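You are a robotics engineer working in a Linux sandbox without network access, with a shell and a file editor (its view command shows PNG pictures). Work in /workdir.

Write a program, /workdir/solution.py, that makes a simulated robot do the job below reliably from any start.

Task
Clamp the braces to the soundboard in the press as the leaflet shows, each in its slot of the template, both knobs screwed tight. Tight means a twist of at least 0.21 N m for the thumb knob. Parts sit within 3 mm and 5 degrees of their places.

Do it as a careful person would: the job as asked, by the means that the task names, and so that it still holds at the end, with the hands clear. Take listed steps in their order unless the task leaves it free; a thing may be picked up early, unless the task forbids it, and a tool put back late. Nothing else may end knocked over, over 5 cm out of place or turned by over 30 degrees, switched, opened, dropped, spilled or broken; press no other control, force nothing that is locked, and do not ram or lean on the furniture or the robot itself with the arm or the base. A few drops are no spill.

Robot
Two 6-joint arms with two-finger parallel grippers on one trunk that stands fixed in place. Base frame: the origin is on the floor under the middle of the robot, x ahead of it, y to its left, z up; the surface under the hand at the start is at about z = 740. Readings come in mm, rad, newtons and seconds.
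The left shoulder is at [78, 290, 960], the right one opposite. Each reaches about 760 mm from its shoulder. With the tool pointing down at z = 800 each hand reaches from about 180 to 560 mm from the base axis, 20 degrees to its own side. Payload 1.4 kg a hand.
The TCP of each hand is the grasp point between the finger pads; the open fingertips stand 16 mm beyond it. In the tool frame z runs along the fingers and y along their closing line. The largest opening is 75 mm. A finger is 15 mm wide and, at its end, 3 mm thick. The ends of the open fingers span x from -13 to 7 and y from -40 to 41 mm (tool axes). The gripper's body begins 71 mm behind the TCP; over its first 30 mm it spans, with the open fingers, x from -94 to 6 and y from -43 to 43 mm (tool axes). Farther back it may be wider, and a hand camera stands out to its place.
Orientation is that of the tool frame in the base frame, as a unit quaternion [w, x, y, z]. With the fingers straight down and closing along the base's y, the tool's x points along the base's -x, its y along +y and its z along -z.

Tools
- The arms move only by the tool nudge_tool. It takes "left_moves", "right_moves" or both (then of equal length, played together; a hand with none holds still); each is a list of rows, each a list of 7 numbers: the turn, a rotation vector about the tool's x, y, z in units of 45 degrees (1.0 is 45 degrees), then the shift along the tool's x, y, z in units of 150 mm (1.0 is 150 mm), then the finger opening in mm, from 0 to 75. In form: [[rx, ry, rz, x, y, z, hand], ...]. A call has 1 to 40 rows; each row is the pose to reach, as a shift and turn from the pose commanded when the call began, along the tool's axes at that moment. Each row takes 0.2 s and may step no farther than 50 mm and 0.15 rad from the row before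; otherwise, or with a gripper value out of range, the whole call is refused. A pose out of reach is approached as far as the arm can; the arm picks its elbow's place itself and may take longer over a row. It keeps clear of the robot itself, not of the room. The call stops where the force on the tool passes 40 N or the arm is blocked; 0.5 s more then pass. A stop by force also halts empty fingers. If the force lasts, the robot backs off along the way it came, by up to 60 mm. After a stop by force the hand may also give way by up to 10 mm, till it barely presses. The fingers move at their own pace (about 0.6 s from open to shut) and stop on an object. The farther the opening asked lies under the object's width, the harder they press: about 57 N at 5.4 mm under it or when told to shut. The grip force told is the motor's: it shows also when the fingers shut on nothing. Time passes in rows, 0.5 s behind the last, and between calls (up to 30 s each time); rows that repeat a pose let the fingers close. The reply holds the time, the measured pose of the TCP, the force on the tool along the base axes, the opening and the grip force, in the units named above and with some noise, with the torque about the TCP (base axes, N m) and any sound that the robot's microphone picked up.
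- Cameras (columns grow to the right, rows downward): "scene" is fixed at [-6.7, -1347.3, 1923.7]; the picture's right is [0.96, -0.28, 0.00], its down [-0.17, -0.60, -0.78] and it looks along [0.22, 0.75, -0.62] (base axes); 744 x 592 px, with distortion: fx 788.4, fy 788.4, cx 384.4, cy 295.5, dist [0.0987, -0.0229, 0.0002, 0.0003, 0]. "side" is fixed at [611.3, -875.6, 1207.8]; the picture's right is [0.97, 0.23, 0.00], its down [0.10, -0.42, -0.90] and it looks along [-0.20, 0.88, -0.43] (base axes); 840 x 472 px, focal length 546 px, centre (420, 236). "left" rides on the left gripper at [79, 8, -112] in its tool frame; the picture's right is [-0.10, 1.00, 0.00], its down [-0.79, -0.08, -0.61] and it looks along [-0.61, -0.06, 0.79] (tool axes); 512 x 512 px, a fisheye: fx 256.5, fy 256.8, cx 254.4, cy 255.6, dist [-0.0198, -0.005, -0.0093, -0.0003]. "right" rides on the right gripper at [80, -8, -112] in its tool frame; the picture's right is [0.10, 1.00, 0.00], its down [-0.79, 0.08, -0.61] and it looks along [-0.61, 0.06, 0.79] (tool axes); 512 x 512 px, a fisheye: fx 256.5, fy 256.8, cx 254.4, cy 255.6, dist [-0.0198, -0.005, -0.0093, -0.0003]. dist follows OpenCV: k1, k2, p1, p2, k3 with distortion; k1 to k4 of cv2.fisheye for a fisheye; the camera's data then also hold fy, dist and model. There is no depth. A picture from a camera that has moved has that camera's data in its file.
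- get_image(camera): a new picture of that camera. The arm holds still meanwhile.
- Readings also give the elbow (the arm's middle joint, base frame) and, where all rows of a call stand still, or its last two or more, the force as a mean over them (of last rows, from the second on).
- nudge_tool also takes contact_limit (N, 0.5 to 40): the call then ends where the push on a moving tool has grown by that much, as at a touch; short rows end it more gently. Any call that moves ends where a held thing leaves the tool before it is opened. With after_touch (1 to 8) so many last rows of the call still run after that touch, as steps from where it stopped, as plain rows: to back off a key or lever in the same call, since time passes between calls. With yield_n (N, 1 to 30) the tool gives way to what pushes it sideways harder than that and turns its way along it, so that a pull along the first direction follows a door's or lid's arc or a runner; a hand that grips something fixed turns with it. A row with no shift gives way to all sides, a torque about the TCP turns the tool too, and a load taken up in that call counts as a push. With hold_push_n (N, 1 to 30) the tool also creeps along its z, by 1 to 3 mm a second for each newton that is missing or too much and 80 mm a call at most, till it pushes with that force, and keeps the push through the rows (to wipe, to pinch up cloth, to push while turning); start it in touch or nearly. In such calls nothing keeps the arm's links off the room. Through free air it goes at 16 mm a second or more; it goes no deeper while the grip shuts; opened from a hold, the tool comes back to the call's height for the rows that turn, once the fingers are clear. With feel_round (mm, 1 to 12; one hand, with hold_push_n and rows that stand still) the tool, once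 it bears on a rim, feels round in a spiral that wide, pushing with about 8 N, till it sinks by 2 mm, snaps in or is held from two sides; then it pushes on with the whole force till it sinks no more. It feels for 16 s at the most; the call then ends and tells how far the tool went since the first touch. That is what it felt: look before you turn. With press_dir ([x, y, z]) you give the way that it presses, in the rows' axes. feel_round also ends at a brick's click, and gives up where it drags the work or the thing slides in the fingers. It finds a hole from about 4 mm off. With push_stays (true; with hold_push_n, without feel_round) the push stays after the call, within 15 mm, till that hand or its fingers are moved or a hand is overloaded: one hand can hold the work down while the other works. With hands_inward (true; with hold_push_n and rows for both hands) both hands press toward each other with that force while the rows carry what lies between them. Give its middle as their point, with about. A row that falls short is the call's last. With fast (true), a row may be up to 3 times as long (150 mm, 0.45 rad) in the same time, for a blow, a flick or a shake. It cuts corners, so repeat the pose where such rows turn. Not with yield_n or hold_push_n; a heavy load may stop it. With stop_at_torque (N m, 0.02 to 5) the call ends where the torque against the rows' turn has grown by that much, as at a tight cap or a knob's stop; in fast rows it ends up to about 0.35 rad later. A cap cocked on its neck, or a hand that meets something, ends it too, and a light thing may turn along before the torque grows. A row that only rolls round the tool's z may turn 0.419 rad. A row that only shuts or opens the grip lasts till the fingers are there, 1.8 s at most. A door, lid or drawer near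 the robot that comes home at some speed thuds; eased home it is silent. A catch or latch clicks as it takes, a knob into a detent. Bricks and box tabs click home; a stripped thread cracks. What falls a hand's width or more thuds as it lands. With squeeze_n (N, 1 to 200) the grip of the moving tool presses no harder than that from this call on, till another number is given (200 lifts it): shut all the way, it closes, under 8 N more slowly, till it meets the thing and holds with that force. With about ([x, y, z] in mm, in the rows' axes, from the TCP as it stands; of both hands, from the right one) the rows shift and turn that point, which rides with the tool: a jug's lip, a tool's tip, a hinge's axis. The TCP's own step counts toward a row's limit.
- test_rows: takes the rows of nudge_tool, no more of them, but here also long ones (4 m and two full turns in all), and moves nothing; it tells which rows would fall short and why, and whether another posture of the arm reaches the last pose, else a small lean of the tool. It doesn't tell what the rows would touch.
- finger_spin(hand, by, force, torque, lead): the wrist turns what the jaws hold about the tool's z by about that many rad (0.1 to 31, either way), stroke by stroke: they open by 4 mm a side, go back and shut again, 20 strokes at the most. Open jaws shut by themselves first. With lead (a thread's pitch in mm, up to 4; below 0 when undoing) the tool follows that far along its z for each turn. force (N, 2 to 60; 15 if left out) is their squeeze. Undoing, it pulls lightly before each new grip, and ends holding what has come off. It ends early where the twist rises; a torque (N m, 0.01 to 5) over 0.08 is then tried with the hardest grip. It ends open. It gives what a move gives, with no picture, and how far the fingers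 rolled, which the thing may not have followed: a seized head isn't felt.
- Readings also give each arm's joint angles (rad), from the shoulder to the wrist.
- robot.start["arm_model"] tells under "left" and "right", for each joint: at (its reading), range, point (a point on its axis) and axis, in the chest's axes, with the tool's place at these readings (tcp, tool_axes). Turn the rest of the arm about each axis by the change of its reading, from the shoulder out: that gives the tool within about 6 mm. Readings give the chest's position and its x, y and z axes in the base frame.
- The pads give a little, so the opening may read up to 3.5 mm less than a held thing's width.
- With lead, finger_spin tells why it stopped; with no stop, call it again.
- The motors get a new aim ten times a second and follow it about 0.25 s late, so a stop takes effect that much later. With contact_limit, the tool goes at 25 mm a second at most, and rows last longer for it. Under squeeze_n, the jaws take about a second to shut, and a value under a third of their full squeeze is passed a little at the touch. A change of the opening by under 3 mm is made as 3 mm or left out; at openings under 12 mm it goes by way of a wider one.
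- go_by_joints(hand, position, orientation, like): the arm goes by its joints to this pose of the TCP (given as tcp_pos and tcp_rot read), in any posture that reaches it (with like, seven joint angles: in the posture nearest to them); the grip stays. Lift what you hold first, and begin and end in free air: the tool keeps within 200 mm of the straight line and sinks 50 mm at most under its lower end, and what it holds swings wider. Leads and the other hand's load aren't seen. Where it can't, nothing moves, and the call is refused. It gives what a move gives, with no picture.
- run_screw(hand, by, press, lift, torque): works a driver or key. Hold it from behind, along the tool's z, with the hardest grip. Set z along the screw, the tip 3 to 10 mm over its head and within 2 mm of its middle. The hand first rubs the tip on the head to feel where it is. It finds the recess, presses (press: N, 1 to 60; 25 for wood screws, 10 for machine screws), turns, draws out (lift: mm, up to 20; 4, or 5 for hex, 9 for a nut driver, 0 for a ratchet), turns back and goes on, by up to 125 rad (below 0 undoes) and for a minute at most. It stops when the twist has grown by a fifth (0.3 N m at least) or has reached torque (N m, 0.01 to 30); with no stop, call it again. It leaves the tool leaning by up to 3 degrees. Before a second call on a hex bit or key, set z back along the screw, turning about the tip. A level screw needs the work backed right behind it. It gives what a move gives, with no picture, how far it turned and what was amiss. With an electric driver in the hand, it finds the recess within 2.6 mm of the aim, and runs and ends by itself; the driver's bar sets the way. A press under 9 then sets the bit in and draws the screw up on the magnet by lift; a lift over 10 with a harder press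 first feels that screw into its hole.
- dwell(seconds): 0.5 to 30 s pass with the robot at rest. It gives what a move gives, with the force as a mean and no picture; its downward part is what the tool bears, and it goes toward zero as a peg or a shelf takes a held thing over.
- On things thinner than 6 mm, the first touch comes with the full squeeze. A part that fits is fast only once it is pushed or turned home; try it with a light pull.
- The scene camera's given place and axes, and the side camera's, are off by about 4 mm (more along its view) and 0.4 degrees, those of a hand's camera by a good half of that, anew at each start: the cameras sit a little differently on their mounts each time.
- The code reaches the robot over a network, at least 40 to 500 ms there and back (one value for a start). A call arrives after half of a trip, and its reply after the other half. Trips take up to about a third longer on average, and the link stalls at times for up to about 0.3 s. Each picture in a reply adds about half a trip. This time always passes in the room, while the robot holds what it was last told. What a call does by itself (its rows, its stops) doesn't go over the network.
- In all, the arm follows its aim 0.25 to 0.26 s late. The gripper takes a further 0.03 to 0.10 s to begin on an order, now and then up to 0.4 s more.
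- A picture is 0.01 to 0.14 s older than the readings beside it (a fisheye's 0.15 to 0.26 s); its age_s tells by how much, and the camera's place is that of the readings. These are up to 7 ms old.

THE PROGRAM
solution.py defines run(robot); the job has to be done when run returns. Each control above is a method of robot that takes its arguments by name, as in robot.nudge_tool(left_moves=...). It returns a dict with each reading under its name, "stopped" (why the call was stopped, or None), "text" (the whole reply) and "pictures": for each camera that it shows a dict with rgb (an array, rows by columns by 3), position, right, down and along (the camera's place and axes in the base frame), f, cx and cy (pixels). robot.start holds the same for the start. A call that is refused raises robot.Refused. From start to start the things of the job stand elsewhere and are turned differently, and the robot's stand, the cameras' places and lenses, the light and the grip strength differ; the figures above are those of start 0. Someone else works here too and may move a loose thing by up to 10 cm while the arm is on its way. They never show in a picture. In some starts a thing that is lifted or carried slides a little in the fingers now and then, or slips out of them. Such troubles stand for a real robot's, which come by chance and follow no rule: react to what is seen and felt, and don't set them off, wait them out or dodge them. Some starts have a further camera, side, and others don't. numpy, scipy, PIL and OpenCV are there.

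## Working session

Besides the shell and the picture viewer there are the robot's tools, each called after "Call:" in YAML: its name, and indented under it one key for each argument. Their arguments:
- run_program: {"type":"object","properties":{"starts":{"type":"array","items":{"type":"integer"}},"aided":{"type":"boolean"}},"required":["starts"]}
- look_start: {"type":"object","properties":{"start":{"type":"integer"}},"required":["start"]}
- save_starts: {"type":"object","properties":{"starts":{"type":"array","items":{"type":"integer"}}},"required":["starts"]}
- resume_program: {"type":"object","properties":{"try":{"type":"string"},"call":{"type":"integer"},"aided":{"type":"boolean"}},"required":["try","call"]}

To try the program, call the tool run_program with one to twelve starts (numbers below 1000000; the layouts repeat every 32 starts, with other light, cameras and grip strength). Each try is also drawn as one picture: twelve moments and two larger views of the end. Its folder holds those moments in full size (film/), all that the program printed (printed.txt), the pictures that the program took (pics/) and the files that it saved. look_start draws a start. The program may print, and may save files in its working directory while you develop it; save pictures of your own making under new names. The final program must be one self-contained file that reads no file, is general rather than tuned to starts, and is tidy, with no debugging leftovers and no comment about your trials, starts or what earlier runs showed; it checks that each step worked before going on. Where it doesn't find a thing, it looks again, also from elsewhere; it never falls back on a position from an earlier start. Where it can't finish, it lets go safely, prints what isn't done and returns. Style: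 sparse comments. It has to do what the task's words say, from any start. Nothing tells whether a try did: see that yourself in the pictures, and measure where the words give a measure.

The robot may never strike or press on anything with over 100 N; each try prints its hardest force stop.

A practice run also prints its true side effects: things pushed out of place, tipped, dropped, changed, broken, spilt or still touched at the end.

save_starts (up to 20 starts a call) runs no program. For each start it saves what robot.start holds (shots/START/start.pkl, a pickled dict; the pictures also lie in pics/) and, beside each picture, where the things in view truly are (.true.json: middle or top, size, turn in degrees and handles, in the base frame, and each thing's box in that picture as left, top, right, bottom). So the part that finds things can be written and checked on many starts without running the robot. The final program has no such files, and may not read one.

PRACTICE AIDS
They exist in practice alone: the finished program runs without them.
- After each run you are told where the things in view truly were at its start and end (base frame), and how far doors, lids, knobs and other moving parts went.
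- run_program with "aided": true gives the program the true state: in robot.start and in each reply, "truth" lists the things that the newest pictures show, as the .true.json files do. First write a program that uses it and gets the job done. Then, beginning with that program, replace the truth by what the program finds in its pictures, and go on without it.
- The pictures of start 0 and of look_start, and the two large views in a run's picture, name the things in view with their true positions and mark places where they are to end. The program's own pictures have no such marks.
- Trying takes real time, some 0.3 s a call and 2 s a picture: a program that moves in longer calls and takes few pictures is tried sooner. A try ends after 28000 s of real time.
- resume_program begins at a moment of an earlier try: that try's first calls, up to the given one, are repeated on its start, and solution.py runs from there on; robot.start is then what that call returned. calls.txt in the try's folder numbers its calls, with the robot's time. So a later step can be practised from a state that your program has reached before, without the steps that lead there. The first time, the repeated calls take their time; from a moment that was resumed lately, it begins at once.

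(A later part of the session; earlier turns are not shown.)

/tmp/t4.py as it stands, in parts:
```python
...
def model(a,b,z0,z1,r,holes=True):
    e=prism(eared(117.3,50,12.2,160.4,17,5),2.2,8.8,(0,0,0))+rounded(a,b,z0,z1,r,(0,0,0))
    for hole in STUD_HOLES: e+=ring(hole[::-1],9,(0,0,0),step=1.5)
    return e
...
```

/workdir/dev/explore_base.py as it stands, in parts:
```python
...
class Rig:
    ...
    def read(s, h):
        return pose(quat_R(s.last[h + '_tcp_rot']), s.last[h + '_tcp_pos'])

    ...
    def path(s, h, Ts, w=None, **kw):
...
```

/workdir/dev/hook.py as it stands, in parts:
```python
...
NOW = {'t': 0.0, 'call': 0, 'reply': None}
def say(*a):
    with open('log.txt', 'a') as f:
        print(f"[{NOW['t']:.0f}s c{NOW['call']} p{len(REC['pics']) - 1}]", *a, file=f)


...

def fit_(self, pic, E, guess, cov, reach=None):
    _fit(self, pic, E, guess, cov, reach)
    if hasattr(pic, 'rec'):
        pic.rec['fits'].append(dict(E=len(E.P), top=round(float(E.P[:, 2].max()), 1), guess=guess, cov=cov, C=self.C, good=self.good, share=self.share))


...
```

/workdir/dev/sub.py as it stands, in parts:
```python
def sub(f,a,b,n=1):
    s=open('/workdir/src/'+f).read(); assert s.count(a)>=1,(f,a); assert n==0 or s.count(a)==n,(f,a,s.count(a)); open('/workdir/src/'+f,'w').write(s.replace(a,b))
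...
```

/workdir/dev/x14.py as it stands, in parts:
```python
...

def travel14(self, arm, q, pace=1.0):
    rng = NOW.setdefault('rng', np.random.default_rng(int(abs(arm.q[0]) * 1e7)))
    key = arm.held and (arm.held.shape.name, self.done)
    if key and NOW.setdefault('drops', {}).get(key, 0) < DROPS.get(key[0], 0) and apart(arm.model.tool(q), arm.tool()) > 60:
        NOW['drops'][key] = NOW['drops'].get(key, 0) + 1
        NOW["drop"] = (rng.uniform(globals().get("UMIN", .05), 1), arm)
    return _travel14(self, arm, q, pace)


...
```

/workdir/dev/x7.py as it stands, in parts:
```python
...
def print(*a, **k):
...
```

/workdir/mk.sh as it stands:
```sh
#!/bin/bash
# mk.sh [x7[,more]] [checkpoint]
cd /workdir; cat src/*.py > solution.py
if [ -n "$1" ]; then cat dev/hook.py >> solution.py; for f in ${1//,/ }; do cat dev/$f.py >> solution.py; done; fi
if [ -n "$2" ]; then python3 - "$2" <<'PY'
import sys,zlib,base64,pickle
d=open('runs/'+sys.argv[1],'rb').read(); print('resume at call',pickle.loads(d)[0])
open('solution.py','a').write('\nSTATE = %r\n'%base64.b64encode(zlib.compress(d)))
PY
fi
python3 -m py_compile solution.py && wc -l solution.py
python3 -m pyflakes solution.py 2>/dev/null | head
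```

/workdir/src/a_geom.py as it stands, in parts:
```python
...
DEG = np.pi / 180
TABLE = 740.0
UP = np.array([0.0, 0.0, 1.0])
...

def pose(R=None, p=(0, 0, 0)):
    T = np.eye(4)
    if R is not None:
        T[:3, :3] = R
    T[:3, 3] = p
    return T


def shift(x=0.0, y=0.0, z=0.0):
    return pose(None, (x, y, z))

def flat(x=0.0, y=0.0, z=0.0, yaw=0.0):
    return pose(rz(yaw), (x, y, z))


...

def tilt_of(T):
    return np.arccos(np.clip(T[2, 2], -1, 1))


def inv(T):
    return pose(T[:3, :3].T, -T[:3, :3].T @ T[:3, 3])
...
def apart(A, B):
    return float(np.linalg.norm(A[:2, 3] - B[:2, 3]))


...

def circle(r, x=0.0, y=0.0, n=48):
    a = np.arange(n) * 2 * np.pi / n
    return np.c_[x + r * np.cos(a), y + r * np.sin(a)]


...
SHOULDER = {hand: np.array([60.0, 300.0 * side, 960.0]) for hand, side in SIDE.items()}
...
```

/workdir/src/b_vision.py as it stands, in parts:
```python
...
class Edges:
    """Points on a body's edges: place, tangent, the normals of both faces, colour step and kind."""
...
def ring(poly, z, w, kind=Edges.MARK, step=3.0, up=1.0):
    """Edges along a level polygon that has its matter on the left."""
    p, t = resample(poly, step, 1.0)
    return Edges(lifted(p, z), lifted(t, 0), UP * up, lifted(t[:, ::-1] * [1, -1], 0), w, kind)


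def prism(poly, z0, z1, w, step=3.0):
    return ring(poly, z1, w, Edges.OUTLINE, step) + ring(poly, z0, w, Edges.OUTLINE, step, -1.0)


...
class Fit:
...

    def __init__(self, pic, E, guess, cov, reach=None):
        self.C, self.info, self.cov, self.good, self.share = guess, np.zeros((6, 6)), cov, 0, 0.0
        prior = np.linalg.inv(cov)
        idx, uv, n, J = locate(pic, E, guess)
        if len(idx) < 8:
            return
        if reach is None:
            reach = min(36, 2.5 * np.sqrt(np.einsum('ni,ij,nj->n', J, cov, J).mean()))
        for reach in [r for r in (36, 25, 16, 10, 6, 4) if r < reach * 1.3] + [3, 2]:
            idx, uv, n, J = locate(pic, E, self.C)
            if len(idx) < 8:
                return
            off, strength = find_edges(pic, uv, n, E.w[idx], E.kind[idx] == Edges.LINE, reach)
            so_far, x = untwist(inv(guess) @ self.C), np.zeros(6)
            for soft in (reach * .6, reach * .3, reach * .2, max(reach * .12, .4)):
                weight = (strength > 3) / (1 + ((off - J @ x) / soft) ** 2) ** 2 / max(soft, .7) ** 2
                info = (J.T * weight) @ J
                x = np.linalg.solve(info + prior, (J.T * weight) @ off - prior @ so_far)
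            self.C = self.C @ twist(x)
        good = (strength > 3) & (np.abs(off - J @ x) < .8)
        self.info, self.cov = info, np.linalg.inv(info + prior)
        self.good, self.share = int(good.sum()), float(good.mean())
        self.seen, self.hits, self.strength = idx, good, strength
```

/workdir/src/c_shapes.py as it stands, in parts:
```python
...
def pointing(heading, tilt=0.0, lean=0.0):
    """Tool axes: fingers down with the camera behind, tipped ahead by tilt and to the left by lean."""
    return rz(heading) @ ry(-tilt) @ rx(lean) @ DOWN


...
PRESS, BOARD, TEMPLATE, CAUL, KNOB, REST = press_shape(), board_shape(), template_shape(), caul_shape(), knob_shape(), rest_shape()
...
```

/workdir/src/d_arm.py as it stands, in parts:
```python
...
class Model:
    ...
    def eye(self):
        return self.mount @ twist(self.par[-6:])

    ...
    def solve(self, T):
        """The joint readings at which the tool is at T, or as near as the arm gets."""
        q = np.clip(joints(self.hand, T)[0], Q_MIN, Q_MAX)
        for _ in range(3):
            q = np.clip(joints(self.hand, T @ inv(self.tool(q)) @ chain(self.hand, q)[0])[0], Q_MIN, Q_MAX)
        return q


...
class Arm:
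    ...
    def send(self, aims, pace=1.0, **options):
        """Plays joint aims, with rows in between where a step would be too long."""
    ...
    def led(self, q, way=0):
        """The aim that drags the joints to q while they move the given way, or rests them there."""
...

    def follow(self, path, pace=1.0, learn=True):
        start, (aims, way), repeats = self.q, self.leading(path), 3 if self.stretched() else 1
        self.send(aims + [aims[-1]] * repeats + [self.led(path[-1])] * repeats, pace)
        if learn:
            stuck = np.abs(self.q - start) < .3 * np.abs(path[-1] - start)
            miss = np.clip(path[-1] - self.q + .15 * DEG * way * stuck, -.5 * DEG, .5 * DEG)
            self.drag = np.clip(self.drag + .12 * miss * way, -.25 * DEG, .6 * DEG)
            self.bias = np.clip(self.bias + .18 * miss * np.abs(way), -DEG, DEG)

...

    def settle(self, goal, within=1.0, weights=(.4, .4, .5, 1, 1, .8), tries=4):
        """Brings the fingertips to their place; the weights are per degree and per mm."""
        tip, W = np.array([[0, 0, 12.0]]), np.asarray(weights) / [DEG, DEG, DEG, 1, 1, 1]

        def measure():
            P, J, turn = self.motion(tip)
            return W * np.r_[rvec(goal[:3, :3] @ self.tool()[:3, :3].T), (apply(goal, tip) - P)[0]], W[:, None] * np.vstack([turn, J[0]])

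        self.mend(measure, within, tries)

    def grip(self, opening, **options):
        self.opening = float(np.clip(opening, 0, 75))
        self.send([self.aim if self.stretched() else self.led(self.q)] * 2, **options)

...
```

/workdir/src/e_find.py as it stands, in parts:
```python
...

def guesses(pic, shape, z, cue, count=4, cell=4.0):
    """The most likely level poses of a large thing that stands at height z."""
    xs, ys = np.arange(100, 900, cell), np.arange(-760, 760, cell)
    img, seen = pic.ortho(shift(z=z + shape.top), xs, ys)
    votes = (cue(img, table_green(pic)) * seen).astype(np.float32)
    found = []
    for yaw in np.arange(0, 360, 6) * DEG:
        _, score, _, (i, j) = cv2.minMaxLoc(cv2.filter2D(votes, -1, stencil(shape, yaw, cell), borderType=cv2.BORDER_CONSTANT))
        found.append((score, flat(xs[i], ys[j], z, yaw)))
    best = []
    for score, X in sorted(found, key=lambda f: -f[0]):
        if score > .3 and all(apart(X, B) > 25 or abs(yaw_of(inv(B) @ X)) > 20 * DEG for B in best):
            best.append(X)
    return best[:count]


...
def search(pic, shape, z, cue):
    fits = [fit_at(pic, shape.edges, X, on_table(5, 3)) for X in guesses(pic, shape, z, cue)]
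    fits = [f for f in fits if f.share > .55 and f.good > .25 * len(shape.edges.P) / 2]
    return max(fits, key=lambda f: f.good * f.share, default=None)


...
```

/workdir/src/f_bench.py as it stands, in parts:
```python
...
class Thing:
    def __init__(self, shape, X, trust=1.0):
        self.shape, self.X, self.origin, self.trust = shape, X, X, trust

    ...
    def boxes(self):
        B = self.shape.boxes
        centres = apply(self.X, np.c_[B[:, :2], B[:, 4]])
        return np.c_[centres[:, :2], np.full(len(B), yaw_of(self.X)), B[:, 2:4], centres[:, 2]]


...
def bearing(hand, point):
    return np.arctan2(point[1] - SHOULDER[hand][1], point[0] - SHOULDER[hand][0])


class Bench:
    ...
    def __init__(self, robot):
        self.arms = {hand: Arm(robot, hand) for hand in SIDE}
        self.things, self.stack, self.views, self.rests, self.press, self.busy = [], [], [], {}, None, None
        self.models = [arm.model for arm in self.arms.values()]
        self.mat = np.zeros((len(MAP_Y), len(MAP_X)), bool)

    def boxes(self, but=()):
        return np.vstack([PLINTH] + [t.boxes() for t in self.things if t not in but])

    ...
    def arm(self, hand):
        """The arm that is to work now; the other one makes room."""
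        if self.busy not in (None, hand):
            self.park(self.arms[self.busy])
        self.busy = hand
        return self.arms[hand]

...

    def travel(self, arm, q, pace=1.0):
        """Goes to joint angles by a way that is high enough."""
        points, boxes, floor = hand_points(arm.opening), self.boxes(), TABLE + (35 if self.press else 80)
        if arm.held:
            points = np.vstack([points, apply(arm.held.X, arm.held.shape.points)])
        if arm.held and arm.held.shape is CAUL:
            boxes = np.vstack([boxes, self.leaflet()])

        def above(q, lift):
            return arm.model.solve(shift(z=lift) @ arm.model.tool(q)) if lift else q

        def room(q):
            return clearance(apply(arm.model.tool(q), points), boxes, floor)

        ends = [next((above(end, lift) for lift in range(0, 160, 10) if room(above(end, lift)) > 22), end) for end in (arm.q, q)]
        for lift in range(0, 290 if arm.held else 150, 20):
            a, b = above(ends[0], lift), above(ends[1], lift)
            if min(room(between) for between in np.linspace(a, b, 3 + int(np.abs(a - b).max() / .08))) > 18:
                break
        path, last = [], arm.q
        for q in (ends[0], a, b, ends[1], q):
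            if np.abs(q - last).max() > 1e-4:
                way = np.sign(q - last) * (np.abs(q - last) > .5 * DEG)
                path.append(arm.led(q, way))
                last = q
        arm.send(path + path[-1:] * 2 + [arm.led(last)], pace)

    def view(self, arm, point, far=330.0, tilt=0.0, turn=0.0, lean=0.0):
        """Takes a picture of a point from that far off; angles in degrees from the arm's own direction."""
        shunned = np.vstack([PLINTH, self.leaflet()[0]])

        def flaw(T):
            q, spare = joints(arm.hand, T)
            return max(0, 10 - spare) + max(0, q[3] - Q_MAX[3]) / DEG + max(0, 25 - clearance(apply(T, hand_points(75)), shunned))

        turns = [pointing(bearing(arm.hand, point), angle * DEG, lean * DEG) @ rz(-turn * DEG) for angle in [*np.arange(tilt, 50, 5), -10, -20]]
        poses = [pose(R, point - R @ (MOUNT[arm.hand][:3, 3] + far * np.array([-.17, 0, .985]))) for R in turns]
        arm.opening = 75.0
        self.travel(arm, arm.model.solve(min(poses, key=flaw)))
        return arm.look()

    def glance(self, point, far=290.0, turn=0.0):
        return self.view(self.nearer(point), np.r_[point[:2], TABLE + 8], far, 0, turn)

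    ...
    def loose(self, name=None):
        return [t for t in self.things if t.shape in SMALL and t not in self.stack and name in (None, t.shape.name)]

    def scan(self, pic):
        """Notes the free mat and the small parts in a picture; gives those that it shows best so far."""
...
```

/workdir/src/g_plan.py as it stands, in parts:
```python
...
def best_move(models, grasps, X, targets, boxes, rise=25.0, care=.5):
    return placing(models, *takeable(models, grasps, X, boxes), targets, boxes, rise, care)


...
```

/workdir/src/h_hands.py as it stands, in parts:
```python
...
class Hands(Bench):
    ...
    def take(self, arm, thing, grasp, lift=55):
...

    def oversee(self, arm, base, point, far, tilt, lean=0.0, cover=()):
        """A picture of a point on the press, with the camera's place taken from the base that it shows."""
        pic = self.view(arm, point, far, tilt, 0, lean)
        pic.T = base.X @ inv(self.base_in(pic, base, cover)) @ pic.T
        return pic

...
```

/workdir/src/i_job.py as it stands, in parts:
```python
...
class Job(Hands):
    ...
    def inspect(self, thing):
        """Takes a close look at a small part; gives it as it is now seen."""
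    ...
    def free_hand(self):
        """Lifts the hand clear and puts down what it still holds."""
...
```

```bash
cd /workdir; python - <<'E'
exec(open('dev/sub.py').read())
sub('a_geom.py','''def tilt_of(T):
    return np.arccos(np.clip(T[2, 2], -1, 1))


''','')
sub('a_geom.py','''def pose(R=None, p=(0, 0, 0)):
    T = np.eye(4)
    if R is not None:
        T[:3, :3] = R
    T[:3, 3] = p
    return T


def shift(x=0.0, y=0.0, z=0.0):
    return pose(None, (x, y, z))''','''def pose(R, p=(0, 0, 0)):
    T = np.eye(4)
    T[:3, :3], T[:3, 3] = R, p
    return T


def shift(x=0.0, y=0.0, z=0.0):
    return pose(np.eye(3), (x, y, z))''')
sub('a_geom.py','''def circle(r, x=0.0, y=0.0, n=48):
    a = np.arange(n) * 2 * np.pi / n
    return np.c_[x + r * np.cos(a), y + r * np.sin(a)]''','''def circle(r, x=0.0, n=48):
    a = np.arange(n) * 2 * np.pi / n
    return np.c_[x + r * np.cos(a), r * np.sin(a)]''')
sub('b_vision.py','''def prism(poly, z0, z1, w, step=3.0):
    return ring(poly, z1, w, Edges.OUTLINE, step) + ring(poly, z0, w, Edges.OUTLINE, step, -1.0)''','''def prism(poly, z0, z1, w):
    return ring(poly, z1, w, Edges.OUTLINE) + ring(poly, z0, w, Edges.OUTLINE, up=-1.0)''')
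sub('b_vision.py','def __init__(self, pic, E, guess, cov, reach=None):','def __init__(self, pic, E, guess, cov):')
sub('b_vision.py','''        if reach is None:
            reach = min(36, 2.5 * np.sqrt(np.einsum('ni,ij,nj->n', J, cov, J).mean()))
        for reach in [r for r in (36, 25, 16, 10, 6, 4) if r < reach * 1.3] + [3, 2]:''','''        widest = 1.3 * min(36, 2.5 * np.sqrt(np.einsum('ni,ij,nj->n', J, cov, J).mean()))
        for reach in [r for r in (36, 25, 16, 10, 6, 4) if r < widest] + [3, 2]:''')
sub('b_vision.py','self.seen, self.hits, self.strength = idx, good, strength','self.seen, self.hits = idx, good')
sub('d_arm.py','def follow(self, path, pace=1.0, learn=True):','def follow(self, path, pace, learn=True):')
sub('d_arm.py','def settle(self, goal, within=1.0, weights','def settle(self, goal, within, weights')
sub('e_find.py','''def guesses(pic, shape, z, cue, count=4, cell=4.0):
    """The most likely level poses of a large thing that stands at height z."""
    xs, ys''','''def guesses(pic, shape, z, cue, count=4):
    """The most likely level poses of a large thing that stands at height z."""
    cell = 4.0
    xs, ys''')
sub('f_bench.py','def travel(self, arm, q, pace=1.0):','def travel(self, arm, q):')
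sub('f_bench.py','arm.send(path + path[-1:] * 2 + [arm.led(last)], pace)','arm.send(path + path[-1:] * 2 + [arm.led(last)])')
sub('f_bench.py','def view(self, arm, point, far=330.0, tilt=0.0, turn=0.0, lean=0.0):','def view(self, arm, point, far, tilt, turn=0.0, lean=0.0):')
sub('h_hands.py','def oversee(self, arm, base, point, far, tilt, lean=0.0, cover=()):','def oversee(self, arm, base, point, far, tilt, lean, cover):')
E
sed -i 's/def fit_(self, pic, E, guess, cov, reach=None)/def fit_(self, pic, E, guess, cov)/; s/_fit(self, pic, E, guess, cov, reach)/_fit(self, pic, E, guess, cov)/' dev/hook.py
sed -i 's/def travel14(self, arm, q, pace=1.0)/def travel14(self, arm, q)/; s/_travel14(self, arm, q, pace)/_travel14(self, arm, q)/' dev/x14.py
grep -n "pose(None\|pose()\|circle([^)]*,[^)]*,[^)]*)" src/*.py dev/x7.py dev/hook.py | cut -c1-200; ./mk.sh; python dev/unused.py; python -c "import solution"
```

```text
src/a_geom.py:110:def circle(r, x=0.0, n=48):
2119 solution.py
arg orange green
longest 170 over 140: 25 over 120: 107
```

```bash
cd /workdir; ls -d runs/*_start* | wc -l; for r in runs/0[3-5]*_start*; do if grep -q "DROPS = {'" $r/solution.py 2>/dev/null || grep -q "^DROPS={" $r/solution.py 2>/dev/null; then continue; fi; grep -H "slipped out\|left the tool\|leaves\|was stopped" $r/log.txt 2>/dev/null; done | sed 's/log.txt:.*Trouble://' | cut -c1-170 | awk '{ $1=""; print }' | sort | uniq -c | sort -rn | head -30; grep -l "done putting on the left knob" runs/*/log.txt | wc -l
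```

```text
287
      6  the left arm was stopped: stopped in row 5 (left hand): the held thing left the tool; the commanded pose is now the measured one
      4  the left arm was stopped: stopped in row 6 (left hand): the held thing left the tool; the commanded pose is now the measured one
      3  the right arm was stopped: stopped in row 7 (right hand): the held thing left the tool; the commanded pose is now the measured one
      3  the left arm was stopped: stopped in row 8 (left hand): the held thing left the tool; the commanded pose is now the measured one
      3  the left arm was stopped: stopped in row 7 (left hand): the held thing left the tool; the commanded pose is now the measured one
      2  the right arm was stopped: stopped in row 6 (right hand): the held thing left the tool; the commanded pose is now the measured one
      2  the right arm was stopped: stopped in row 10 (right hand): the held thing left the tool; the commanded pose is now the measured one
      2  the left arm was stopped: stopped in row 13 (left hand): the held thing left the tool; the commanded pose is now the measured one
      1  the right arm was stopped: stopped in row 8 (right hand): the held thing left the tool; the commanded pose is now the measured one
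      1  the right arm was stopped: stopped in row 11 (right hand): the held thing left the tool; the commanded pose is now the measured one
      1  the right arm was stopped: stopped in row 1 (right hand): the held thing left the tool; the commanded pose is now the measured one
      1  the left arm was stopped: stopped in row 9 (left hand): the held thing left the tool; the commanded pose is now the measured one
      1  the left arm was stopped: stopped in row 7 (left hand): the force on the tool passed its limit at 40 N (the readings are from after the stop); the comma
      1  the left arm was stopped: stopped in row 4 (left hand): the held thing left the tool; the commanded pose is now the measured one
      1  the left arm was stopped: stopped in row 34 (left hand): the held thing left the tool; the commanded pose is now the measured one
      1  the left arm was stopped: stopped in row 15 (left hand): the held thing left the tool; the commanded pose is now the measured one
      1  the left arm was stopped: stopped in row 13 (left hand): the force on the tool passed its limit at 40 N (the readings are from after the stop); the com
      1  the left arm was stopped: stopped in row 12 (left hand): the held thing left the tool; the commanded pose is now the measured one
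      1  the left arm was stopped: stopped in row 11 (left hand): the arm was blocked; the commanded pose is now the measured one
      1  the left arm was stopped: stopped in row 10 (left hand): the held thing left the tool; the commanded pose is now the measured one
      1  c283 p70] TRY cro9 kind (0, 58) tilt 48 r 615 err [ 0. -0.7 -1.3] FAIL the cross brace slipped out of the finge [(9, array([-1., -4.]))]
      1  c248 p69] TRY cro9 kind (0, 48) tilt 48 r 456 err [-0.2 -0.7 -0.9] FAIL the cross brace slipped out of the finge [(9, array([-5., 2.]))]
      1  c245 p62] TRY fan7 kind (0, 35) tilt 48 r 492 err [-0.5 -0.9 -0.8] FAIL the fan brace slipped out of the fingers [(7, array([-2., -7.]))]
      1  c244 p60] TRY fan7 [ 730. -391.] r 676 off 11 FAIL the right arm was stopped: stopped in row 21 (right hand): the held thing left the tool;
      1  c241 p61] TRY cro16 kind (24, 0) tilt 30 r 372 err [ 0.1 -0.9 -0.8] FAIL the right arm was stopped: stopped in ro [(16, array([-1., 1.]))]
      1  c231 p65] TRY cro9 kind (0, 58) tilt 48 r 450 err [ 1.1 -0.7 0. ] FAIL the cross brace slipped out of the finge [(9, array([-7., -3.]))]
      1  c216 p61] TRY fan7 kind (0, 58) tilt 48 r 549 err [ 0.9 -1.7 0.1] FAIL the fan brace slipped out of the fingers [(7, array([-3., 2.]))]
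      1  c200 p57] TRY cro9 kind (0, 48) tilt 48 r 447 err [-1.9 0.7 0.7] FAIL the cross brace slipped out of the finge [(9, array([-6., 1.]))]
      1  c180 p53] TRY cro9 kind (0, 48) tilt 48 r 393 err [ 0.9 0.6 -0.8] FAIL the cross brace slipped out of the finge [(9, array([-4., 8.]))]
      1  c167 p49] TRY cro9 kind (0, 58) tilt 48 r 453 err [-1.7 -1.3 -0.1] FAIL the cross brace slipped out of the finge [(9, array([-5., 1.]))]
114
```

```bash
cd /workdir; python - <<'E'
import glob,re,collections
c=collections.Counter(); n=0
for f in sorted(glob.glob('runs/*_start*/log.txt')):
    L=open(f).read().split('\n')
    full=any('done putting on the left knob' in l for l in L) and any('done finding the press' in l for l in L)
    n+=full
    if not full: continue
    last=None; step=0
    for l in L:
        m=re.search(r'took .*?(soundboard|template|caul|knob|cross brace|fan brace|tail block)',l)
        if m: last=m[1]
        if 'left the tool' in l or 'slipped out' in l: c[last]+=1
print(n,c)
E
```

```text
112 Counter({'soundboard': 8, 'knob': 6, 'tail block': 4, 'fan brace': 1, 'caul': 1})
```

```bash
cd /workdir; python - <<'E'
import glob,re,collections
for f in sorted(glob.glob('runs/*_start*/log.txt')):
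    L=open(f).read().split('\n')
    full=any('done putting on the left knob' in l for l in L) and any('done finding the press' in l for l in L)
    if not full: continue
    last=None
    for k,l in enumerate(L):
        m=re.search(r'took .*?(soundboard|template|caul|knob|cross brace|fan brace|tail block)',l)
        if m: last=m[1]
        if ('left the tool' in l or 'slipped out' in l):
            print(f[5:17],last,l[:100], '| SKIP' if 'SKIP =' in open(f.replace('log.txt','solution.py')).read()[-300:] or 'SKIP=' in open(f.replace('log.txt','solution.py')).read()[-300:] else '')
            if last=='knob': print('      ','\n       '.join(x[:150] for x in L[k+1:k+8] if 'again' in x or 'scan' in x or '##' in x or 'took' in x))
E
```

```text
031_start10/ knob [911s c447 p115] ## Trouble: the left arm was stopped: stopped in row 7 (left hand): the held thing  
       [919s c452 p116] scan [599. 416.] []
       [919s c452 p116] again knob [  0.03   0.01  -2.73 598.92 415.7  815.45] [([638, 521, 754], -95, 90), ([485, 221, 808], 178, 0)]
       [922s c454 p117] scan [330 500] []
       [927s c456 p118] scan [330  50] []
       [930s c458 p119] scan [500  50] []
       [933s c460 p120] scan [670  50] []
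       [942s c463 p121] scan [ 500 -250] []
037_start116 fan brace [604s c361 p89] ## Trouble: the right arm was stopped: stopped in row 11 (right hand): the held thin 
037_start121 soundboard [177s c99 p27] ## Trouble: the left arm was stopped: stopped in row 15 (left hand): the held thing l 
040_start109 tail block [920s c500 p127] ## Trouble: the right arm was stopped: stopped in row 10 (right hand): the held thi 
040_start138 knob [1589s c849 p156] ## Trouble: the left arm was stopped: stopped in row 5 (left hand): the held thing 
       [1623s c867 p159] ## left: [] real 1526
043_start6/l tail block [930s c513 p162] ## Trouble: the left arm was stopped: stopped in row 8 (left hand): the held thing  
048_start216 knob [1347s c733 p176] ## Trouble: the right arm was stopped: stopped in row 8 (right hand): the held thi 
       [1358s c740 p178] scan [ 412. -288.] []
       [1358s c740 p178] again knob [   0.01   -0.02   -0.01  457.76 -281.43  755.34] []
       [1361s c742 p179] scan [322. -99.] []
       [1368s c745 p180] scan [471. 418.] []
       [1371s c747 p181] scan [395. 441.] []
       [1373s c749 p182] scan [267. 451.] []
       [1377s c751 p183] scan [482. 248.] []
049_start226 knob [1499s c716 p139] ## Trouble: the left arm was stopped: stopped in row 5 (left hand): the held thing 
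       [1550s c743 p142] ## left: [] real 1307
049_start227 soundboard [151s c81 p22] ## Trouble: the left arm was stopped: stopped in row 8 (left hand): the held thing le 
052_start283 tail block [807s c478 p134] ## Trouble: the left arm was stopped: stopped in row 10 (left hand): the held thing 
057_start323 soundboard [122s c66 p17] ## Trouble: the left arm was stopped: stopped in row 8 (left hand): the held thing le 
057_start326 knob [1433s c723 p141] ## Trouble: the right arm was stopped: stopped in row 6 (right hand): the held thi 
       
058_start345 soundboard [137s c81 p22] ## Trouble: the left arm was stopped: stopped in row 6 (left hand): the held thing le 
058_start346 soundboard [176s c79 p19] ## Trouble: the right arm was stopped: stopped in row 7 (right hand): the held thing  
058_start349 caul [938s c474 p129] ## Trouble: the left arm was stopped: stopped in row 12 (left hand): the held thing 
058_start349 knob [1744s c818 p154] ## Trouble: the right arm was stopped: stopped in row 6 (right hand): the held thi 
       
059_start353 tail block [779s c421 p110] ## Trouble: the left arm was stopped: stopped in row 13 (left hand): the held thing 
059_start369 soundboard [126s c70 p18] ## Trouble: the left arm was stopped: stopped in row 8 (left hand): the held thing le 
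059_start370 soundboard [122s c68 p18] ## Trouble: the left arm was stopped: stopped in row 5 (left hand): the held thing le 
059_start378 soundboard [106s c55 p16] ## Trouble: the left arm was stopped: stopped in row 6 (left hand): the held thing le 
```

```bash
cd /workdir; cat > dev/x17.py <<'E'


def knob_truth():
    return [t for t in NOW.get('truth') or [] if 'knob' in t['name']]


def toss(self, rng, thing, pitch):
    spots = [X for X in self.spots(thing) if apart(X, shift(*SHOULDER['left'])) < 560 and X[1, 3] > 100]
    X = spots[rng.integers(len(spots))]
    move = best_move(self.models[:1], KNOB.grasps, thing.X, [thing.X], self.boxes([thing]), 20, 1.0)
    arm = self.arm('left')
    self.take(arm, thing, move.grasp)
    T = pose(pointing(bearing('left', X[:3, 3]) + rng.uniform(-.5, .5), (move.grasp.tilt + pitch) * DEG), X[:3, 3] + UP * rng.uniform(55, 110))
    self.travel(arm, arm.model.solve(T))
    arm.held = None
    arm.grip(60)
    say('TOSS pitch', pitch, T[:3, 3])
    return X


def tosses(self):
    rng = np.random.default_rng(int(abs(self.arms['left'].q[0]) * 1e7))
    for k in range(7):
        knobs = [t for t in self.loose('knob') if best_move(self.models[:1], KNOB.grasps, t.X, [t.X], self.boxes([t]), 20, 1.0)]
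        if not knobs:
            break
        thing = self.inspect(knobs[0])
        X = toss(self, rng, thing, [0, 0, 20, 35, 50, 60, 70][k])
        self.glance(X[:3, 3], 330)
        seen = knob_truth()
        if not seen:
            say('LOST')
            continue
        t = min(seen, key=lambda t: np.linalg.norm(t['centre'] - X[:3, 3]))
        say('LANDED', np.round(t['centre'], 1), round(t['yaw']), round(t['tilt']), 'moved', round(np.linalg.norm(t['centre'][:2] - X[:2, 3])))
        if t['tilt'] < 10:
            self.scan(self.glance(np.array(t['centre'])))
        else:
            for far, turn in ((290, 0), (200, 0), (200, 40), (200, -40)):
                self.glance(np.array(t['centre']) + [*rng.uniform(-1, 1, 2) * (far - 190) * .7, 0], far, turn)
                say('SAMPLE', far, turn)
            self.things.append(Thing(REST, flat(*t['centre'][:2], TABLE)))


def steps17(self):
    yield 'finding the press', self.find_press, ()
    yield 'finding the plates', self.survey, ()
    yield 'finding the small parts', self.look_over, ()
    yield 'tosses', tosses, (self,)


def attempt17(self, step, args=()):
    for trial in range(3):
        try:
            if trial:
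                self.free_hand()
            step(*args)
            return True
        except Exception as trouble:
            print('Trouble:', trouble)
    return False


Job.steps, Job.attempt = steps17, attempt17
E
./mk.sh x7,x17
```

```text
2430 solution.py
```

Call:
run_program:
  starts: [32,34,35,37,38,39,41,42,47,55]
  aided: true

```text
start 32: the program ran to its end; ended at 313 s after 161 calls; force stops 0; side effects: none; picture: runs/061_start32/film.png
truly, at the start (base frame, mm): spruce soundboard middle [378.0, 399.0, 765.0], turned 180.0 degrees; orange template middle [404.0, -168.0, 767.0], turned 180.0 degrees; cross brace middle [244.0, -252.0, 748.0], turned 46.0 degrees; cross brace middle [316.0, -332.0, 752.0], turned 1.0 degrees; tail block middle [695.0, -230.0, 748.0], turned -65.0 degrees; fan brace middle [593.0, -402.0, 748.0], turned -176.0 degrees; fan brace middle [487.0, -389.0, 748.0], turned -176.0 degrees; fan brace middle [611.0, -182.0, 748.0], turned 98.0 degrees; clear caul middle [306.0, 104.0, 757.0], turned -91.0 degrees; thumb knob middle [599.0, 425.0, 748.0], turned -78.0 degrees; thumb knob middle [520.0, 572.0, 748.0], turned 87.0 degrees; brace holder middle [409.0, -309.0, 743.0], turned -89.0 degrees; press base middle [485.0, 90.0, 774.0], turned -90.0 degrees; soundboard rest middle [363.0, 399.0, 752.0], turned -90.0 degrees; template rest middle [389.0, -168.0, 752.0], turned -90.0 degrees
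truly, at the end (base frame, mm): spruce soundboard middle [378.0, 399.0, 765.0], turned 180.0 degrees; orange template middle [404.0, -168.0, 767.0], turned 180.0 degrees; cross brace middle [244.0, -252.0, 748.0], turned 46.0 degrees; cross brace middle [316.0, -332.0, 752.0], turned 1.0 degrees; tail block middle [695.0, -230.0, 748.0], turned -65.0 degrees; fan brace middle [593.0, -402.0, 748.0], turned -176.0 degrees; fan brace middle [487.0, -389.0, 748.0], turned -176.0 degrees; fan brace middle [611.0, -182.0, 748.0], turned 98.0 degrees; clear caul middle [306.0, 104.0, 757.0], turned -91.0 degrees; thumb knob middle [374.0, 580.0, 748.0], turned 149.0 degrees; thumb knob middle [296.0, 589.0, 754.0], turned -50.0 degrees; soundboard rest middle [363.0, 399.0, 752.0], turned -90.0 degrees; brace holder middle [409.0, -309.0, 743.0], turned -89.0 degrees; template rest middle [389.0, -168.0, 752.0], turned -90.0 degrees
left: [] real 207

start 34: the program ran to its end; ended at 314 s after 202 calls; force stops 0; side effects: press knob1 on the floor; picture: runs/061_start34/film.png
truly, at the start (base frame, mm): spruce soundboard middle [343.0, 318.0, 765.0], turned 178.0 degrees; orange template middle [410.0, -219.0, 767.0], turned 180.0 degrees; cross brace middle [622.0, -290.0, 748.0], turned 20.0 degrees; cross brace middle [237.0, -64.0, 748.0], turned 93.0 degrees; tail block middle [284.0, -465.0, 748.0], turned 162.0 degrees; fan brace middle [498.0, -524.0, 748.0], turned -139.0 degrees; fan brace middle [422.0, -455.0, 748.0], turned -165.0 degrees; fan brace middle [483.0, -299.0, 748.0], turned -177.0 degrees; clear caul middle [319.0, 37.0, 757.0], turned -87.0 degrees; thumb knob middle [578.0, 394.0, 748.0], turned -170.0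 degrees; thumb knob middle [471.0, 542.0, 748.0], turned 97.0 degrees; template rest middle [395.0, -218.0, 752.0], turned -90.0 degrees; brace holder middle [404.0, -352.0, 743.0], turned -90.0 degrees; press base middle [485.0, 40.0, 774.0], turned -90.0 degrees; soundboard rest middle [328.0, 319.0, 752.0], turned -92.0 degrees
truly, at the end (base frame, mm): spruce soundboard middle [343.0, 318.0, 765.0], turned 178.0 degrees; orange template middle [410.0, -219.0, 767.0], turned 180.0 degrees; cross brace middle [622.0, -290.0, 748.0], turned 20.0 degrees; cross brace middle [237.0, -64.0, 748.0], turned 93.0 degrees; tail block middle [284.0, -465.0, 748.0], turned 162.0 degrees; fan brace middle [498.0, -524.0, 748.0], turned -139.0 degrees; fan brace middle [422.0, -455.0, 748.0], turned -165.0 degrees; fan brace middle [483.0, -299.0, 748.0], turned -177.0 degrees; clear caul middle [319.0, 37.0, 757.0], turned -87.0 degrees; thumb knob middle [422.0, 556.0, 748.0], turned -11.0 degrees; thumb knob middle [498.0, 613.0, 8.0], turned 172.0 degrees; soundboard rest middle [328.0, 319.0, 752.0], turned -92.0 degrees; brace holder middle [404.0, -352.0, 743.0], turned -90.0 degrees; template rest middle [395.0, -218.0, 752.0], turned -90.0 degrees
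left: [] real 223

start 35: the program ran to its end; ended at 353 s after 180 calls; force stops 0; side effects: none; picture: runs/061_start35/film.png
truly, at the start (base frame, mm): spruce soundboard middle [548.0, 189.0, 765.0], turned -176.0 degrees; orange template middle [460.0, -369.0, 767.0], turned 180.0 degrees; cross brace middle [393.0, -644.0, 748.0], turned -123.0 degrees; cross brace middle [307.0, -350.0, 748.0], turned 102.0 degrees; tail block middle [275.0, -480.0, 748.0], turned -100.0 degrees; fan brace middle [679.0, -385.0, 748.0], turned 24.0 degrees; fan brace middle [520.0, -441.0, 748.0], turned -7.0 degrees; fan brace middle [605.0, -583.0, 748.0], turned -141.0 degrees; clear caul middle [352.0, -107.0, 757.0], turned -89.0 degrees; thumb knob middle [315.0, 230.0, 748.0], turned 57.0 degrees; thumb knob middle [352.0, 366.0, 748.0], turned 32.0 degrees; soundboard rest middle [533.0, 188.0, 752.0], turned -86.0 degrees; brace holder middle [454.0, -502.0, 743.0], turned -90.0 degrees; template rest middle [445.0, -368.0, 752.0], turned -90.0 degrees
truly, at the end (base frame, mm): spruce soundboard middle [555.0, 184.0, 765.0], turned -175.0 degrees; orange template middle [460.0, -369.0, 767.0], turned 180.0 degrees; cross brace middle [393.0, -644.0, 748.0], turned -123.0 degrees; cross brace middle [307.0, -350.0, 748.0], turned 102.0 degrees; tail block middle [275.0, -480.0, 748.0], turned -100.0 degrees; fan brace middle [679.0, -385.0, 748.0], turned 24.0 degrees; fan brace middle [520.0, -441.0, 748.0], turned -7.0 degrees; fan brace middle [605.0, -583.0, 748.0], turned -141.0 degrees; clear caul middle [352.0, -107.0, 757.0], turned -89.0 degrees; thumb knob middle [528.0, 430.0, 748.0], turned 171.0 degrees; thumb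 knob middle [445.0, 252.0, 748.0], turned -73.0 degrees; brace holder middle [454.0, -502.0, 743.0], turned -90.0 degrees; template rest middle [445.0, -368.0, 752.0], turned -90.0 degrees
left: [] real 234

start 37: the program ran to its end; ended at 326 s after 219 calls; force stops 0; side effects: press knob1 on the floor; picture: runs/061_start37/film.png
truly, at the start (base frame, mm): spruce soundboard middle [540.0, 373.0, 765.0], turned 179.0 degrees; orange template middle [464.0, -202.0, 767.0], turned -180.0 degrees; cross brace middle [420.0, -296.0, 748.0], turned 6.0 degrees; cross brace middle [557.0, -489.0, 748.0], turned -129.0 degrees; tail block middle [712.0, -337.0, 748.0], turned 11.0 degrees; fan brace middle [650.0, -159.0, 748.0], turned -88.0 degrees; fan brace middle [549.0, -413.0, 743.0], turned 14.0 degrees; fan brace middle [392.0, -448.0, 748.0], turned 170.0 degrees; clear caul middle [358.0, 38.0, 757.0], turned -94.0 degrees; thumb knob middle [317.0, 381.0, 748.0], turned -120.0 degrees; thumb knob middle [345.0, 264.0, 748.0], turned 141.0 degrees; press base middle [535.0, 40.0, 774.0], turned -90.0 degrees; brace holder middle [454.0, -352.0, 743.0], turned -90.0 degrees; template rest middle [449.0, -201.0, 752.0], turned -90.0 degrees
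truly, at the end (base frame, mm): spruce soundboard middle [540.0, 373.0, 765.0], turned 179.0 degrees; orange template middle [464.0, -202.0, 767.0], turned -180.0 degrees; cross brace middle [420.0, -296.0, 748.0], turned 6.0 degrees; cross brace middle [557.0, -489.0, 748.0], turned -129.0 degrees; tail block middle [712.0, -337.0, 748.0], turned 11.0 degrees; fan brace middle [650.0, -159.0, 748.0], turned -88.0 degrees; fan brace middle [549.0, -413.0, 743.0], turned 14.0 degrees; fan brace middle [392.0, -448.0, 748.0], turned 170.0 degrees; clear caul middle [358.0, 38.0, 757.0], turned -94.0 degrees; thumb knob middle [406.0, 252.0, 748.0], turned 46.0 degrees; thumb knob middle [167.0, 769.0, 8.0], turned -148.0 degrees; brace holder middle [454.0, -352.0, 743.0], turned -90.0 degrees; soundboard rest middle [525.0, 373.0, 752.0], turned -91.0 degrees; template rest middle [449.0, -201.0, 752.0], turned -90.0 degrees
left: [] real 250

start 38: the program ran to its end; ended at 353 s after 213 calls; force stops 0; side effects: none; picture: runs/061_start38/film.png
truly, at the start (base frame, mm): spruce soundboard middle [438.0, 359.0, 765.0], turned -176.0 degrees; orange template middle [458.0, -205.0, 767.0], turned -180.0 degrees; cross brace middle [273.0, -393.0, 748.0], turned -93.0 degrees; cross brace middle [493.0, -447.0, 748.0], turned -123.0 degrees; tail block middle [659.0, -368.0, 748.0], turned -90.0 degrees; fan brace middle [321.0, -272.0, 748.0], turned 43.0 degrees; fan brace middle [410.0, -444.0, 748.0], turned 131.0 degrees; fan brace middle [654.0, -187.0, 748.0], turned 86.0 degrees; clear caul middle [364.0, 50.0, 757.0], turned -89.0 degrees; thumb knob middle [380.0, 250.0, 748.0], turned 3.0 degrees; thumb knob middle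 [578.0, 403.0, 748.0], turned 66.0 degrees; template rest middle [443.0, -205.0, 752.0], turned -90.0 degrees; press base middle [535.0, 40.0, 774.0], turned -90.0 degrees; brace holder middle [454.0, -352.0, 743.0], turned -90.0 degrees; soundboard rest middle [423.0, 358.0, 752.0], turned -86.0 degrees
truly, at the end (base frame, mm): spruce soundboard middle [438.0, 359.0, 765.0], turned -176.0 degrees; orange template middle [458.0, -205.0, 767.0], turned -180.0 degrees; cross brace middle [273.0, -393.0, 748.0], turned -93.0 degrees; cross brace middle [493.0, -447.0, 748.0], turned -123.0 degrees; tail block middle [659.0, -368.0, 748.0], turned -90.0 degrees; fan brace middle [321.0, -272.0, 748.0], turned 43.0 degrees; fan brace middle [410.0, -444.0, 748.0], turned 131.0 degrees; fan brace middle [654.0, -187.0, 748.0], turned 86.0 degrees; clear caul middle [364.0, 50.0, 757.0], turned -89.0 degrees; thumb knob middle [401.0, 509.0, 748.0], turned 101.0 degrees; thumb knob middle [659.0, 259.0, 748.0], turned -26.0 degrees; soundboard rest middle [423.0, 358.0, 752.0], turned -86.0 degrees; brace holder middle [454.0, -352.0, 743.0], turned -90.0 degrees; template rest middle [443.0, -205.0, 752.0], turned -90.0 degrees
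left: [] real 253

start 39: the program ran to its end; ended at 270 s after 173 calls; force stops 0; side effects: none; picture: runs/061_start39/film.png
truly, at the start (base frame, mm): spruce soundboard middle [410.0, 215.0, 765.0], turned 180.0 degrees; orange template middle [401.0, -320.0, 767.0], turned 180.0 degrees; cross brace middle [422.0, -544.0, 748.0], turned 22.0 degrees; cross brace middle [286.0, -556.0, 748.0], turned 74.0 degrees; tail block middle [611.0, -569.0, 748.0], turned 1.0 degrees; fan brace middle [361.0, -399.0, 748.0], turned 1.0 degrees; fan brace middle [221.0, -357.0, 748.0], turned -80.0 degrees; fan brace middle [661.0, -408.0, 748.0], turned 12.0 degrees; clear caul middle [311.0, -80.0, 757.0], turned -93.0 degrees; thumb knob middle [427.0, 336.0, 748.0], turned 78.0 degrees; thumb knob middle [436.0, 466.0, 748.0], turned -67.0 degrees; template rest middle [386.0, -319.0, 752.0], turned -90.0 degrees; brace holder middle [404.0, -452.0, 743.0], turned -90.0 degrees; soundboard rest middle [395.0, 215.0, 752.0], turned -90.0 degrees; press base middle [485.0, -60.0, 774.0], turned -90.0 degrees
truly, at the end (base frame, mm): spruce soundboard middle [410.0, 215.0, 765.0], turned 180.0 degrees; orange template middle [401.0, -320.0, 767.0], turned 180.0 degrees; cross brace middle [422.0, -544.0, 748.0], turned 22.0 degrees; cross brace middle [286.0, -556.0, 748.0], turned 74.0 degrees; tail block middle [611.0, -569.0, 748.0], turned 1.0 degrees; fan brace middle [361.0, -399.0, 748.0], turned 1.0 degrees; fan brace middle [221.0, -357.0, 748.0], turned -80.0 degrees; fan brace middle [661.0, -408.0, 748.0], turned 12.0 degrees; clear caul middle [311.0, -80.0, 757.0], turned -93.0 degrees; thumb knob middle [462.0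, 313.0, 748.0], turned -24.0 degrees; thumb knob middle [381.0, 576.0, 748.0], turned 151.0 degrees; brace holder middle [404.0, -452.0, 743.0], turned -90.0 degrees; template rest middle [386.0, -319.0, 752.0], turned -90.0 degrees; soundboard rest middle [395.0, 215.0, 752.0], turned -90.0 degrees
left: [] real 202

start 41: the program ran to its end; ended at 457 s after 282 calls; force stops 0; side effects: none; picture: runs/061_start41/film.png
truly, at the start (base frame, mm): spruce soundboard middle [478.0, 330.0, 765.0], turned 176.0 degrees; orange template middle [460.0, -219.0, 767.0], turned 180.0 degrees; cross brace middle [308.0, -213.0, 748.0], turned -40.0 degrees; cross brace middle [509.0, -295.0, 748.0], turned -167.0 degrees; tail block middle [418.0, -481.0, 748.0], turned -163.0 degrees; fan brace middle [623.0, -160.0, 748.0], turned -37.0 degrees; fan brace middle [645.0, -456.0, 748.0], turned 174.0 degrees; fan brace middle [662.0, -342.0, 748.0], turned -114.0 degrees; clear caul middle [343.0, 25.0, 757.0], turned -88.0 degrees; thumb knob middle [517.0, 487.0, 748.0], turned 131.0 degrees; thumb knob middle [293.0, 242.0, 748.0], turned 99.0 degrees; template rest middle [445.0, -218.0, 752.0], turned -90.0 degrees; brace holder middle [454.0, -352.0, 743.0], turned -90.0 degrees; press base middle [535.0, 40.0, 774.0], turned -90.0 degrees; soundboard rest middle [463.0, 331.0, 752.0], turned -94.0 degrees
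truly, at the end (base frame, mm): spruce soundboard middle [478.0, 330.0, 765.0], turned 176.0 degrees; orange template middle [460.0, -219.0, 767.0], turned 180.0 degrees; cross brace middle [308.0, -213.0, 748.0], turned -40.0 degrees; cross brace middle [509.0, -295.0, 748.0], turned -167.0 degrees; tail block middle [418.0, -481.0, 748.0], turned -163.0 degrees; fan brace middle [623.0, -160.0, 748.0], turned -37.0 degrees; fan brace middle [645.0, -456.0, 748.0], turned 174.0 degrees; fan brace middle [662.0, -342.0, 748.0], turned -114.0 degrees; clear caul middle [343.0, 25.0, 757.0], turned -88.0 degrees; thumb knob middle [569.0, 474.0, 748.0], turned -1.0 degrees; thumb knob middle [367.0, 491.0, 754.0], turned -29.0 degrees; brace holder middle [454.0, -352.0, 743.0], turned -90.0 degrees; soundboard rest middle [463.0, 331.0, 752.0], turned -94.0 degrees; template rest middle [445.0, -218.0, 752.0], turned -90.0 degrees
left: [] real 316

start 42: the program ran to its end; ended at 281 s after 171 calls; force stops 0; side effects: none; picture: runs/061_start42/film.png
truly, at the start (base frame, mm): spruce soundboard middle [362.0, 376.0, 765.0], turned -179.0 degrees; orange template middle [444.0, -159.0, 767.0], turned -179.0 degrees; cross brace middle [309.0, -428.0, 748.0], turned -77.0 degrees; cross brace middle [272.0, -201.0, 748.0], turned -97.0 degrees; tail block middle [632.0, -276.0, 748.0], turned 113.0 degrees; fan brace middle [398.0, -400.0, 748.0], turned -17.0 degrees; fan brace middle [534.0, -443.0, 748.0], turned -98.0 degrees; fan brace middle [591.0, -396.0, 748.0], turned 113.0 degrees; clear caul middle [311.0, 97.0, 757.0], turned -89.0 degrees; thumb knob middle [541.0, 569.0, 748.0], turned -124.0 degrees; thumb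 knob middle [442.0, 620.0, 748.0], turned -137.0 degrees; press base middle [485.0, 90.0, 774.0], turned -90.0 degrees; brace holder middle [404.0, -302.0, 743.0], turned -90.0 degrees; soundboard rest middle [347.0, 375.0, 752.0], turned -89.0 degrees; template rest middle [429.0, -159.0, 752.0], turned -89.0 degrees
truly, at the end (base frame, mm): spruce soundboard middle [362.0, 376.0, 765.0], turned -179.0 degrees; orange template middle [444.0, -159.0, 767.0], turned -179.0 degrees; cross brace middle [309.0, -428.0, 748.0], turned -77.0 degrees; cross brace middle [272.0, -201.0, 748.0], turned -97.0 degrees; tail block middle [632.0, -276.0, 748.0], turned 113.0 degrees; fan brace middle [398.0, -400.0, 748.0], turned -17.0 degrees; fan brace middle [534.0, -443.0, 748.0], turned -98.0 degrees; fan brace middle [591.0, -396.0, 748.0], turned 113.0 degrees; clear caul middle [311.0, 97.0, 757.0], turned -89.0 degrees; thumb knob middle [308.0, 658.0, 754.0], turned 52.0 degrees; thumb knob middle [645.0, 467.0, 754.0], turned -79.0 degrees; soundboard rest middle [347.0, 375.0, 752.0], turned -89.0 degrees; brace holder middle [404.0, -302.0, 743.0], turned -90.0 degrees; template rest middle [429.0, -159.0, 752.0], turned -89.0 degrees
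left: [] real 196

start 47: the program ran to its end; ended at 412 s after 255 calls; force stops 1, the hardest at 40 N; side effects: none; picture: runs/061_start47/film.png
truly, at the start (base frame, mm): spruce soundboard middle [406.0, 269.0, 765.0], turned -179.0 degrees; orange template middle [335.0, -294.0, 767.0], turned -166.0 degrees; cross brace middle [265.0, -499.0, 748.0], turned -48.0 degrees; cross brace middle [379.0, -508.0, 748.0], turned 105.0 degrees; tail block middle [618.0, -201.0, 748.0], turned -107.0 degrees; fan brace middle [499.0, -316.0, 748.0], turned -40.0 degrees; fan brace middle [585.0, -460.0, 748.0], turned -109.0 degrees; fan brace middle [443.0, -509.0, 748.0], turned -40.0 degrees; clear caul middle [312.0, -23.0, 757.0], turned -89.0 degrees; thumb knob middle [401.0, 438.0, 748.0], turned 38.0 degrees; thumb knob middle [507.0, 391.0, 748.0], turned 86.0 degrees; template rest middle [320.0, -297.0, 752.0], turned -76.0 degrees; press base middle [485.0, -10.0, 774.0], turned -90.0 degrees; soundboard rest middle [391.0, 269.0, 752.0], turned -89.0 degrees; brace holder middle [404.0, -402.0, 743.0], turned -90.0 degrees
truly, at the end (base frame, mm): spruce soundboard middle [406.0, 269.0, 765.0], turned -179.0 degrees; orange template middle [335.0, -294.0, 767.0], turned -166.0 degrees; cross brace middle [265.0, -499.0, 748.0], turned -48.0 degrees; cross brace middle [379.0, -508.0, 748.0], turned 105.0 degrees; tail block middle [618.0, -201.0, 748.0], turned -107.0 degrees; fan brace middle [499.0, -316.0, 748.0], turned -40.0 degrees; fan brace middle [585.0, -460.0, 748.0], turned -109.0 degrees; fan brace middle [443.0, -509.0, 748.0], turned -40.0 degrees; clear caul middle [312.0, -23.0, 757.0], turned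 -89.0 degrees; thumb knob middle [396.0, 481.0, 752.0], turned -62.0 degrees; thumb knob middle [272.0, 478.0, 748.0], turned -64.0 degrees; brace holder middle [404.0, -402.0, 743.0], turned -90.0 degrees; template rest middle [320.0, -297.0, 752.0], turned -76.0 degrees; soundboard rest middle [391.0, 269.0, 752.0], turned -89.0 degrees
left: ['tosses'] real 292

start 55: the program ran to its end; ended at 402 s after 243 calls; force stops 0; side effects: none; picture: runs/061_start55/film.png
truly, at the start (base frame, mm): spruce soundboard middle [380.0, 308.0, 765.0], turned 178.0 degrees; orange template middle [419.0, -212.0, 767.0], turned -179.0 degrees; cross brace middle [504.0, -458.0, 748.0], turned -83.0 degrees; cross brace middle [588.0, -469.0, 748.0], turned 40.0 degrees; tail block middle [350.0, -301.0, 748.0], turned 6.0 degrees; fan brace middle [417.0, -331.0, 752.0], turned 0.0 degrees; fan brace middle [352.0, -459.0, 748.0], turned -107.0 degrees; fan brace middle [575.0, -331.0, 748.0], turned 119.0 degrees; clear caul middle [313.0, 28.0, 757.0], turned -89.0 degrees; thumb knob middle [335.0, 475.0, 748.0], turned 36.0 degrees; thumb knob middle [440.0, 480.0, 748.0], turned 124.0 degrees; brace holder middle [404.0, -352.0, 743.0], turned -90.0 degrees; press base middle [485.0, 40.0, 774.0], turned -90.0 degrees; soundboard rest middle [365.0, 309.0, 752.0], turned -92.0 degrees; template rest middle [404.0, -212.0, 752.0], turned -89.0 degrees
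truly, at the end (base frame, mm): spruce soundboard middle [380.0, 308.0, 765.0], turned 178.0 degrees; orange template middle [419.0, -212.0, 767.0], turned -179.0 degrees; cross brace middle [504.0, -458.0, 748.0], turned -83.0 degrees; cross brace middle [588.0, -469.0, 748.0], turned 40.0 degrees; tail block middle [350.0, -301.0, 748.0], turned 6.0 degrees; fan brace middle [417.0, -331.0, 752.0], turned 0.0 degrees; fan brace middle [352.0, -459.0, 748.0], turned -107.0 degrees; fan brace middle [575.0, -331.0, 748.0], turned 119.0 degrees; clear caul middle [313.0, 28.0, 757.0], turned -89.0 degrees; thumb knob middle [368.0, 567.0, 748.0], turned -172.0 degrees; thumb knob middle [651.0, 433.0, 748.0], turned 145.0 degrees; brace holder middle [404.0, -352.0, 743.0], turned -90.0 degrees; soundboard rest middle [365.0, 309.0, 752.0], turned -92.0 degrees; template rest middle [404.0, -212.0, 752.0], turned -89.0 degrees
left: [] real 278
```

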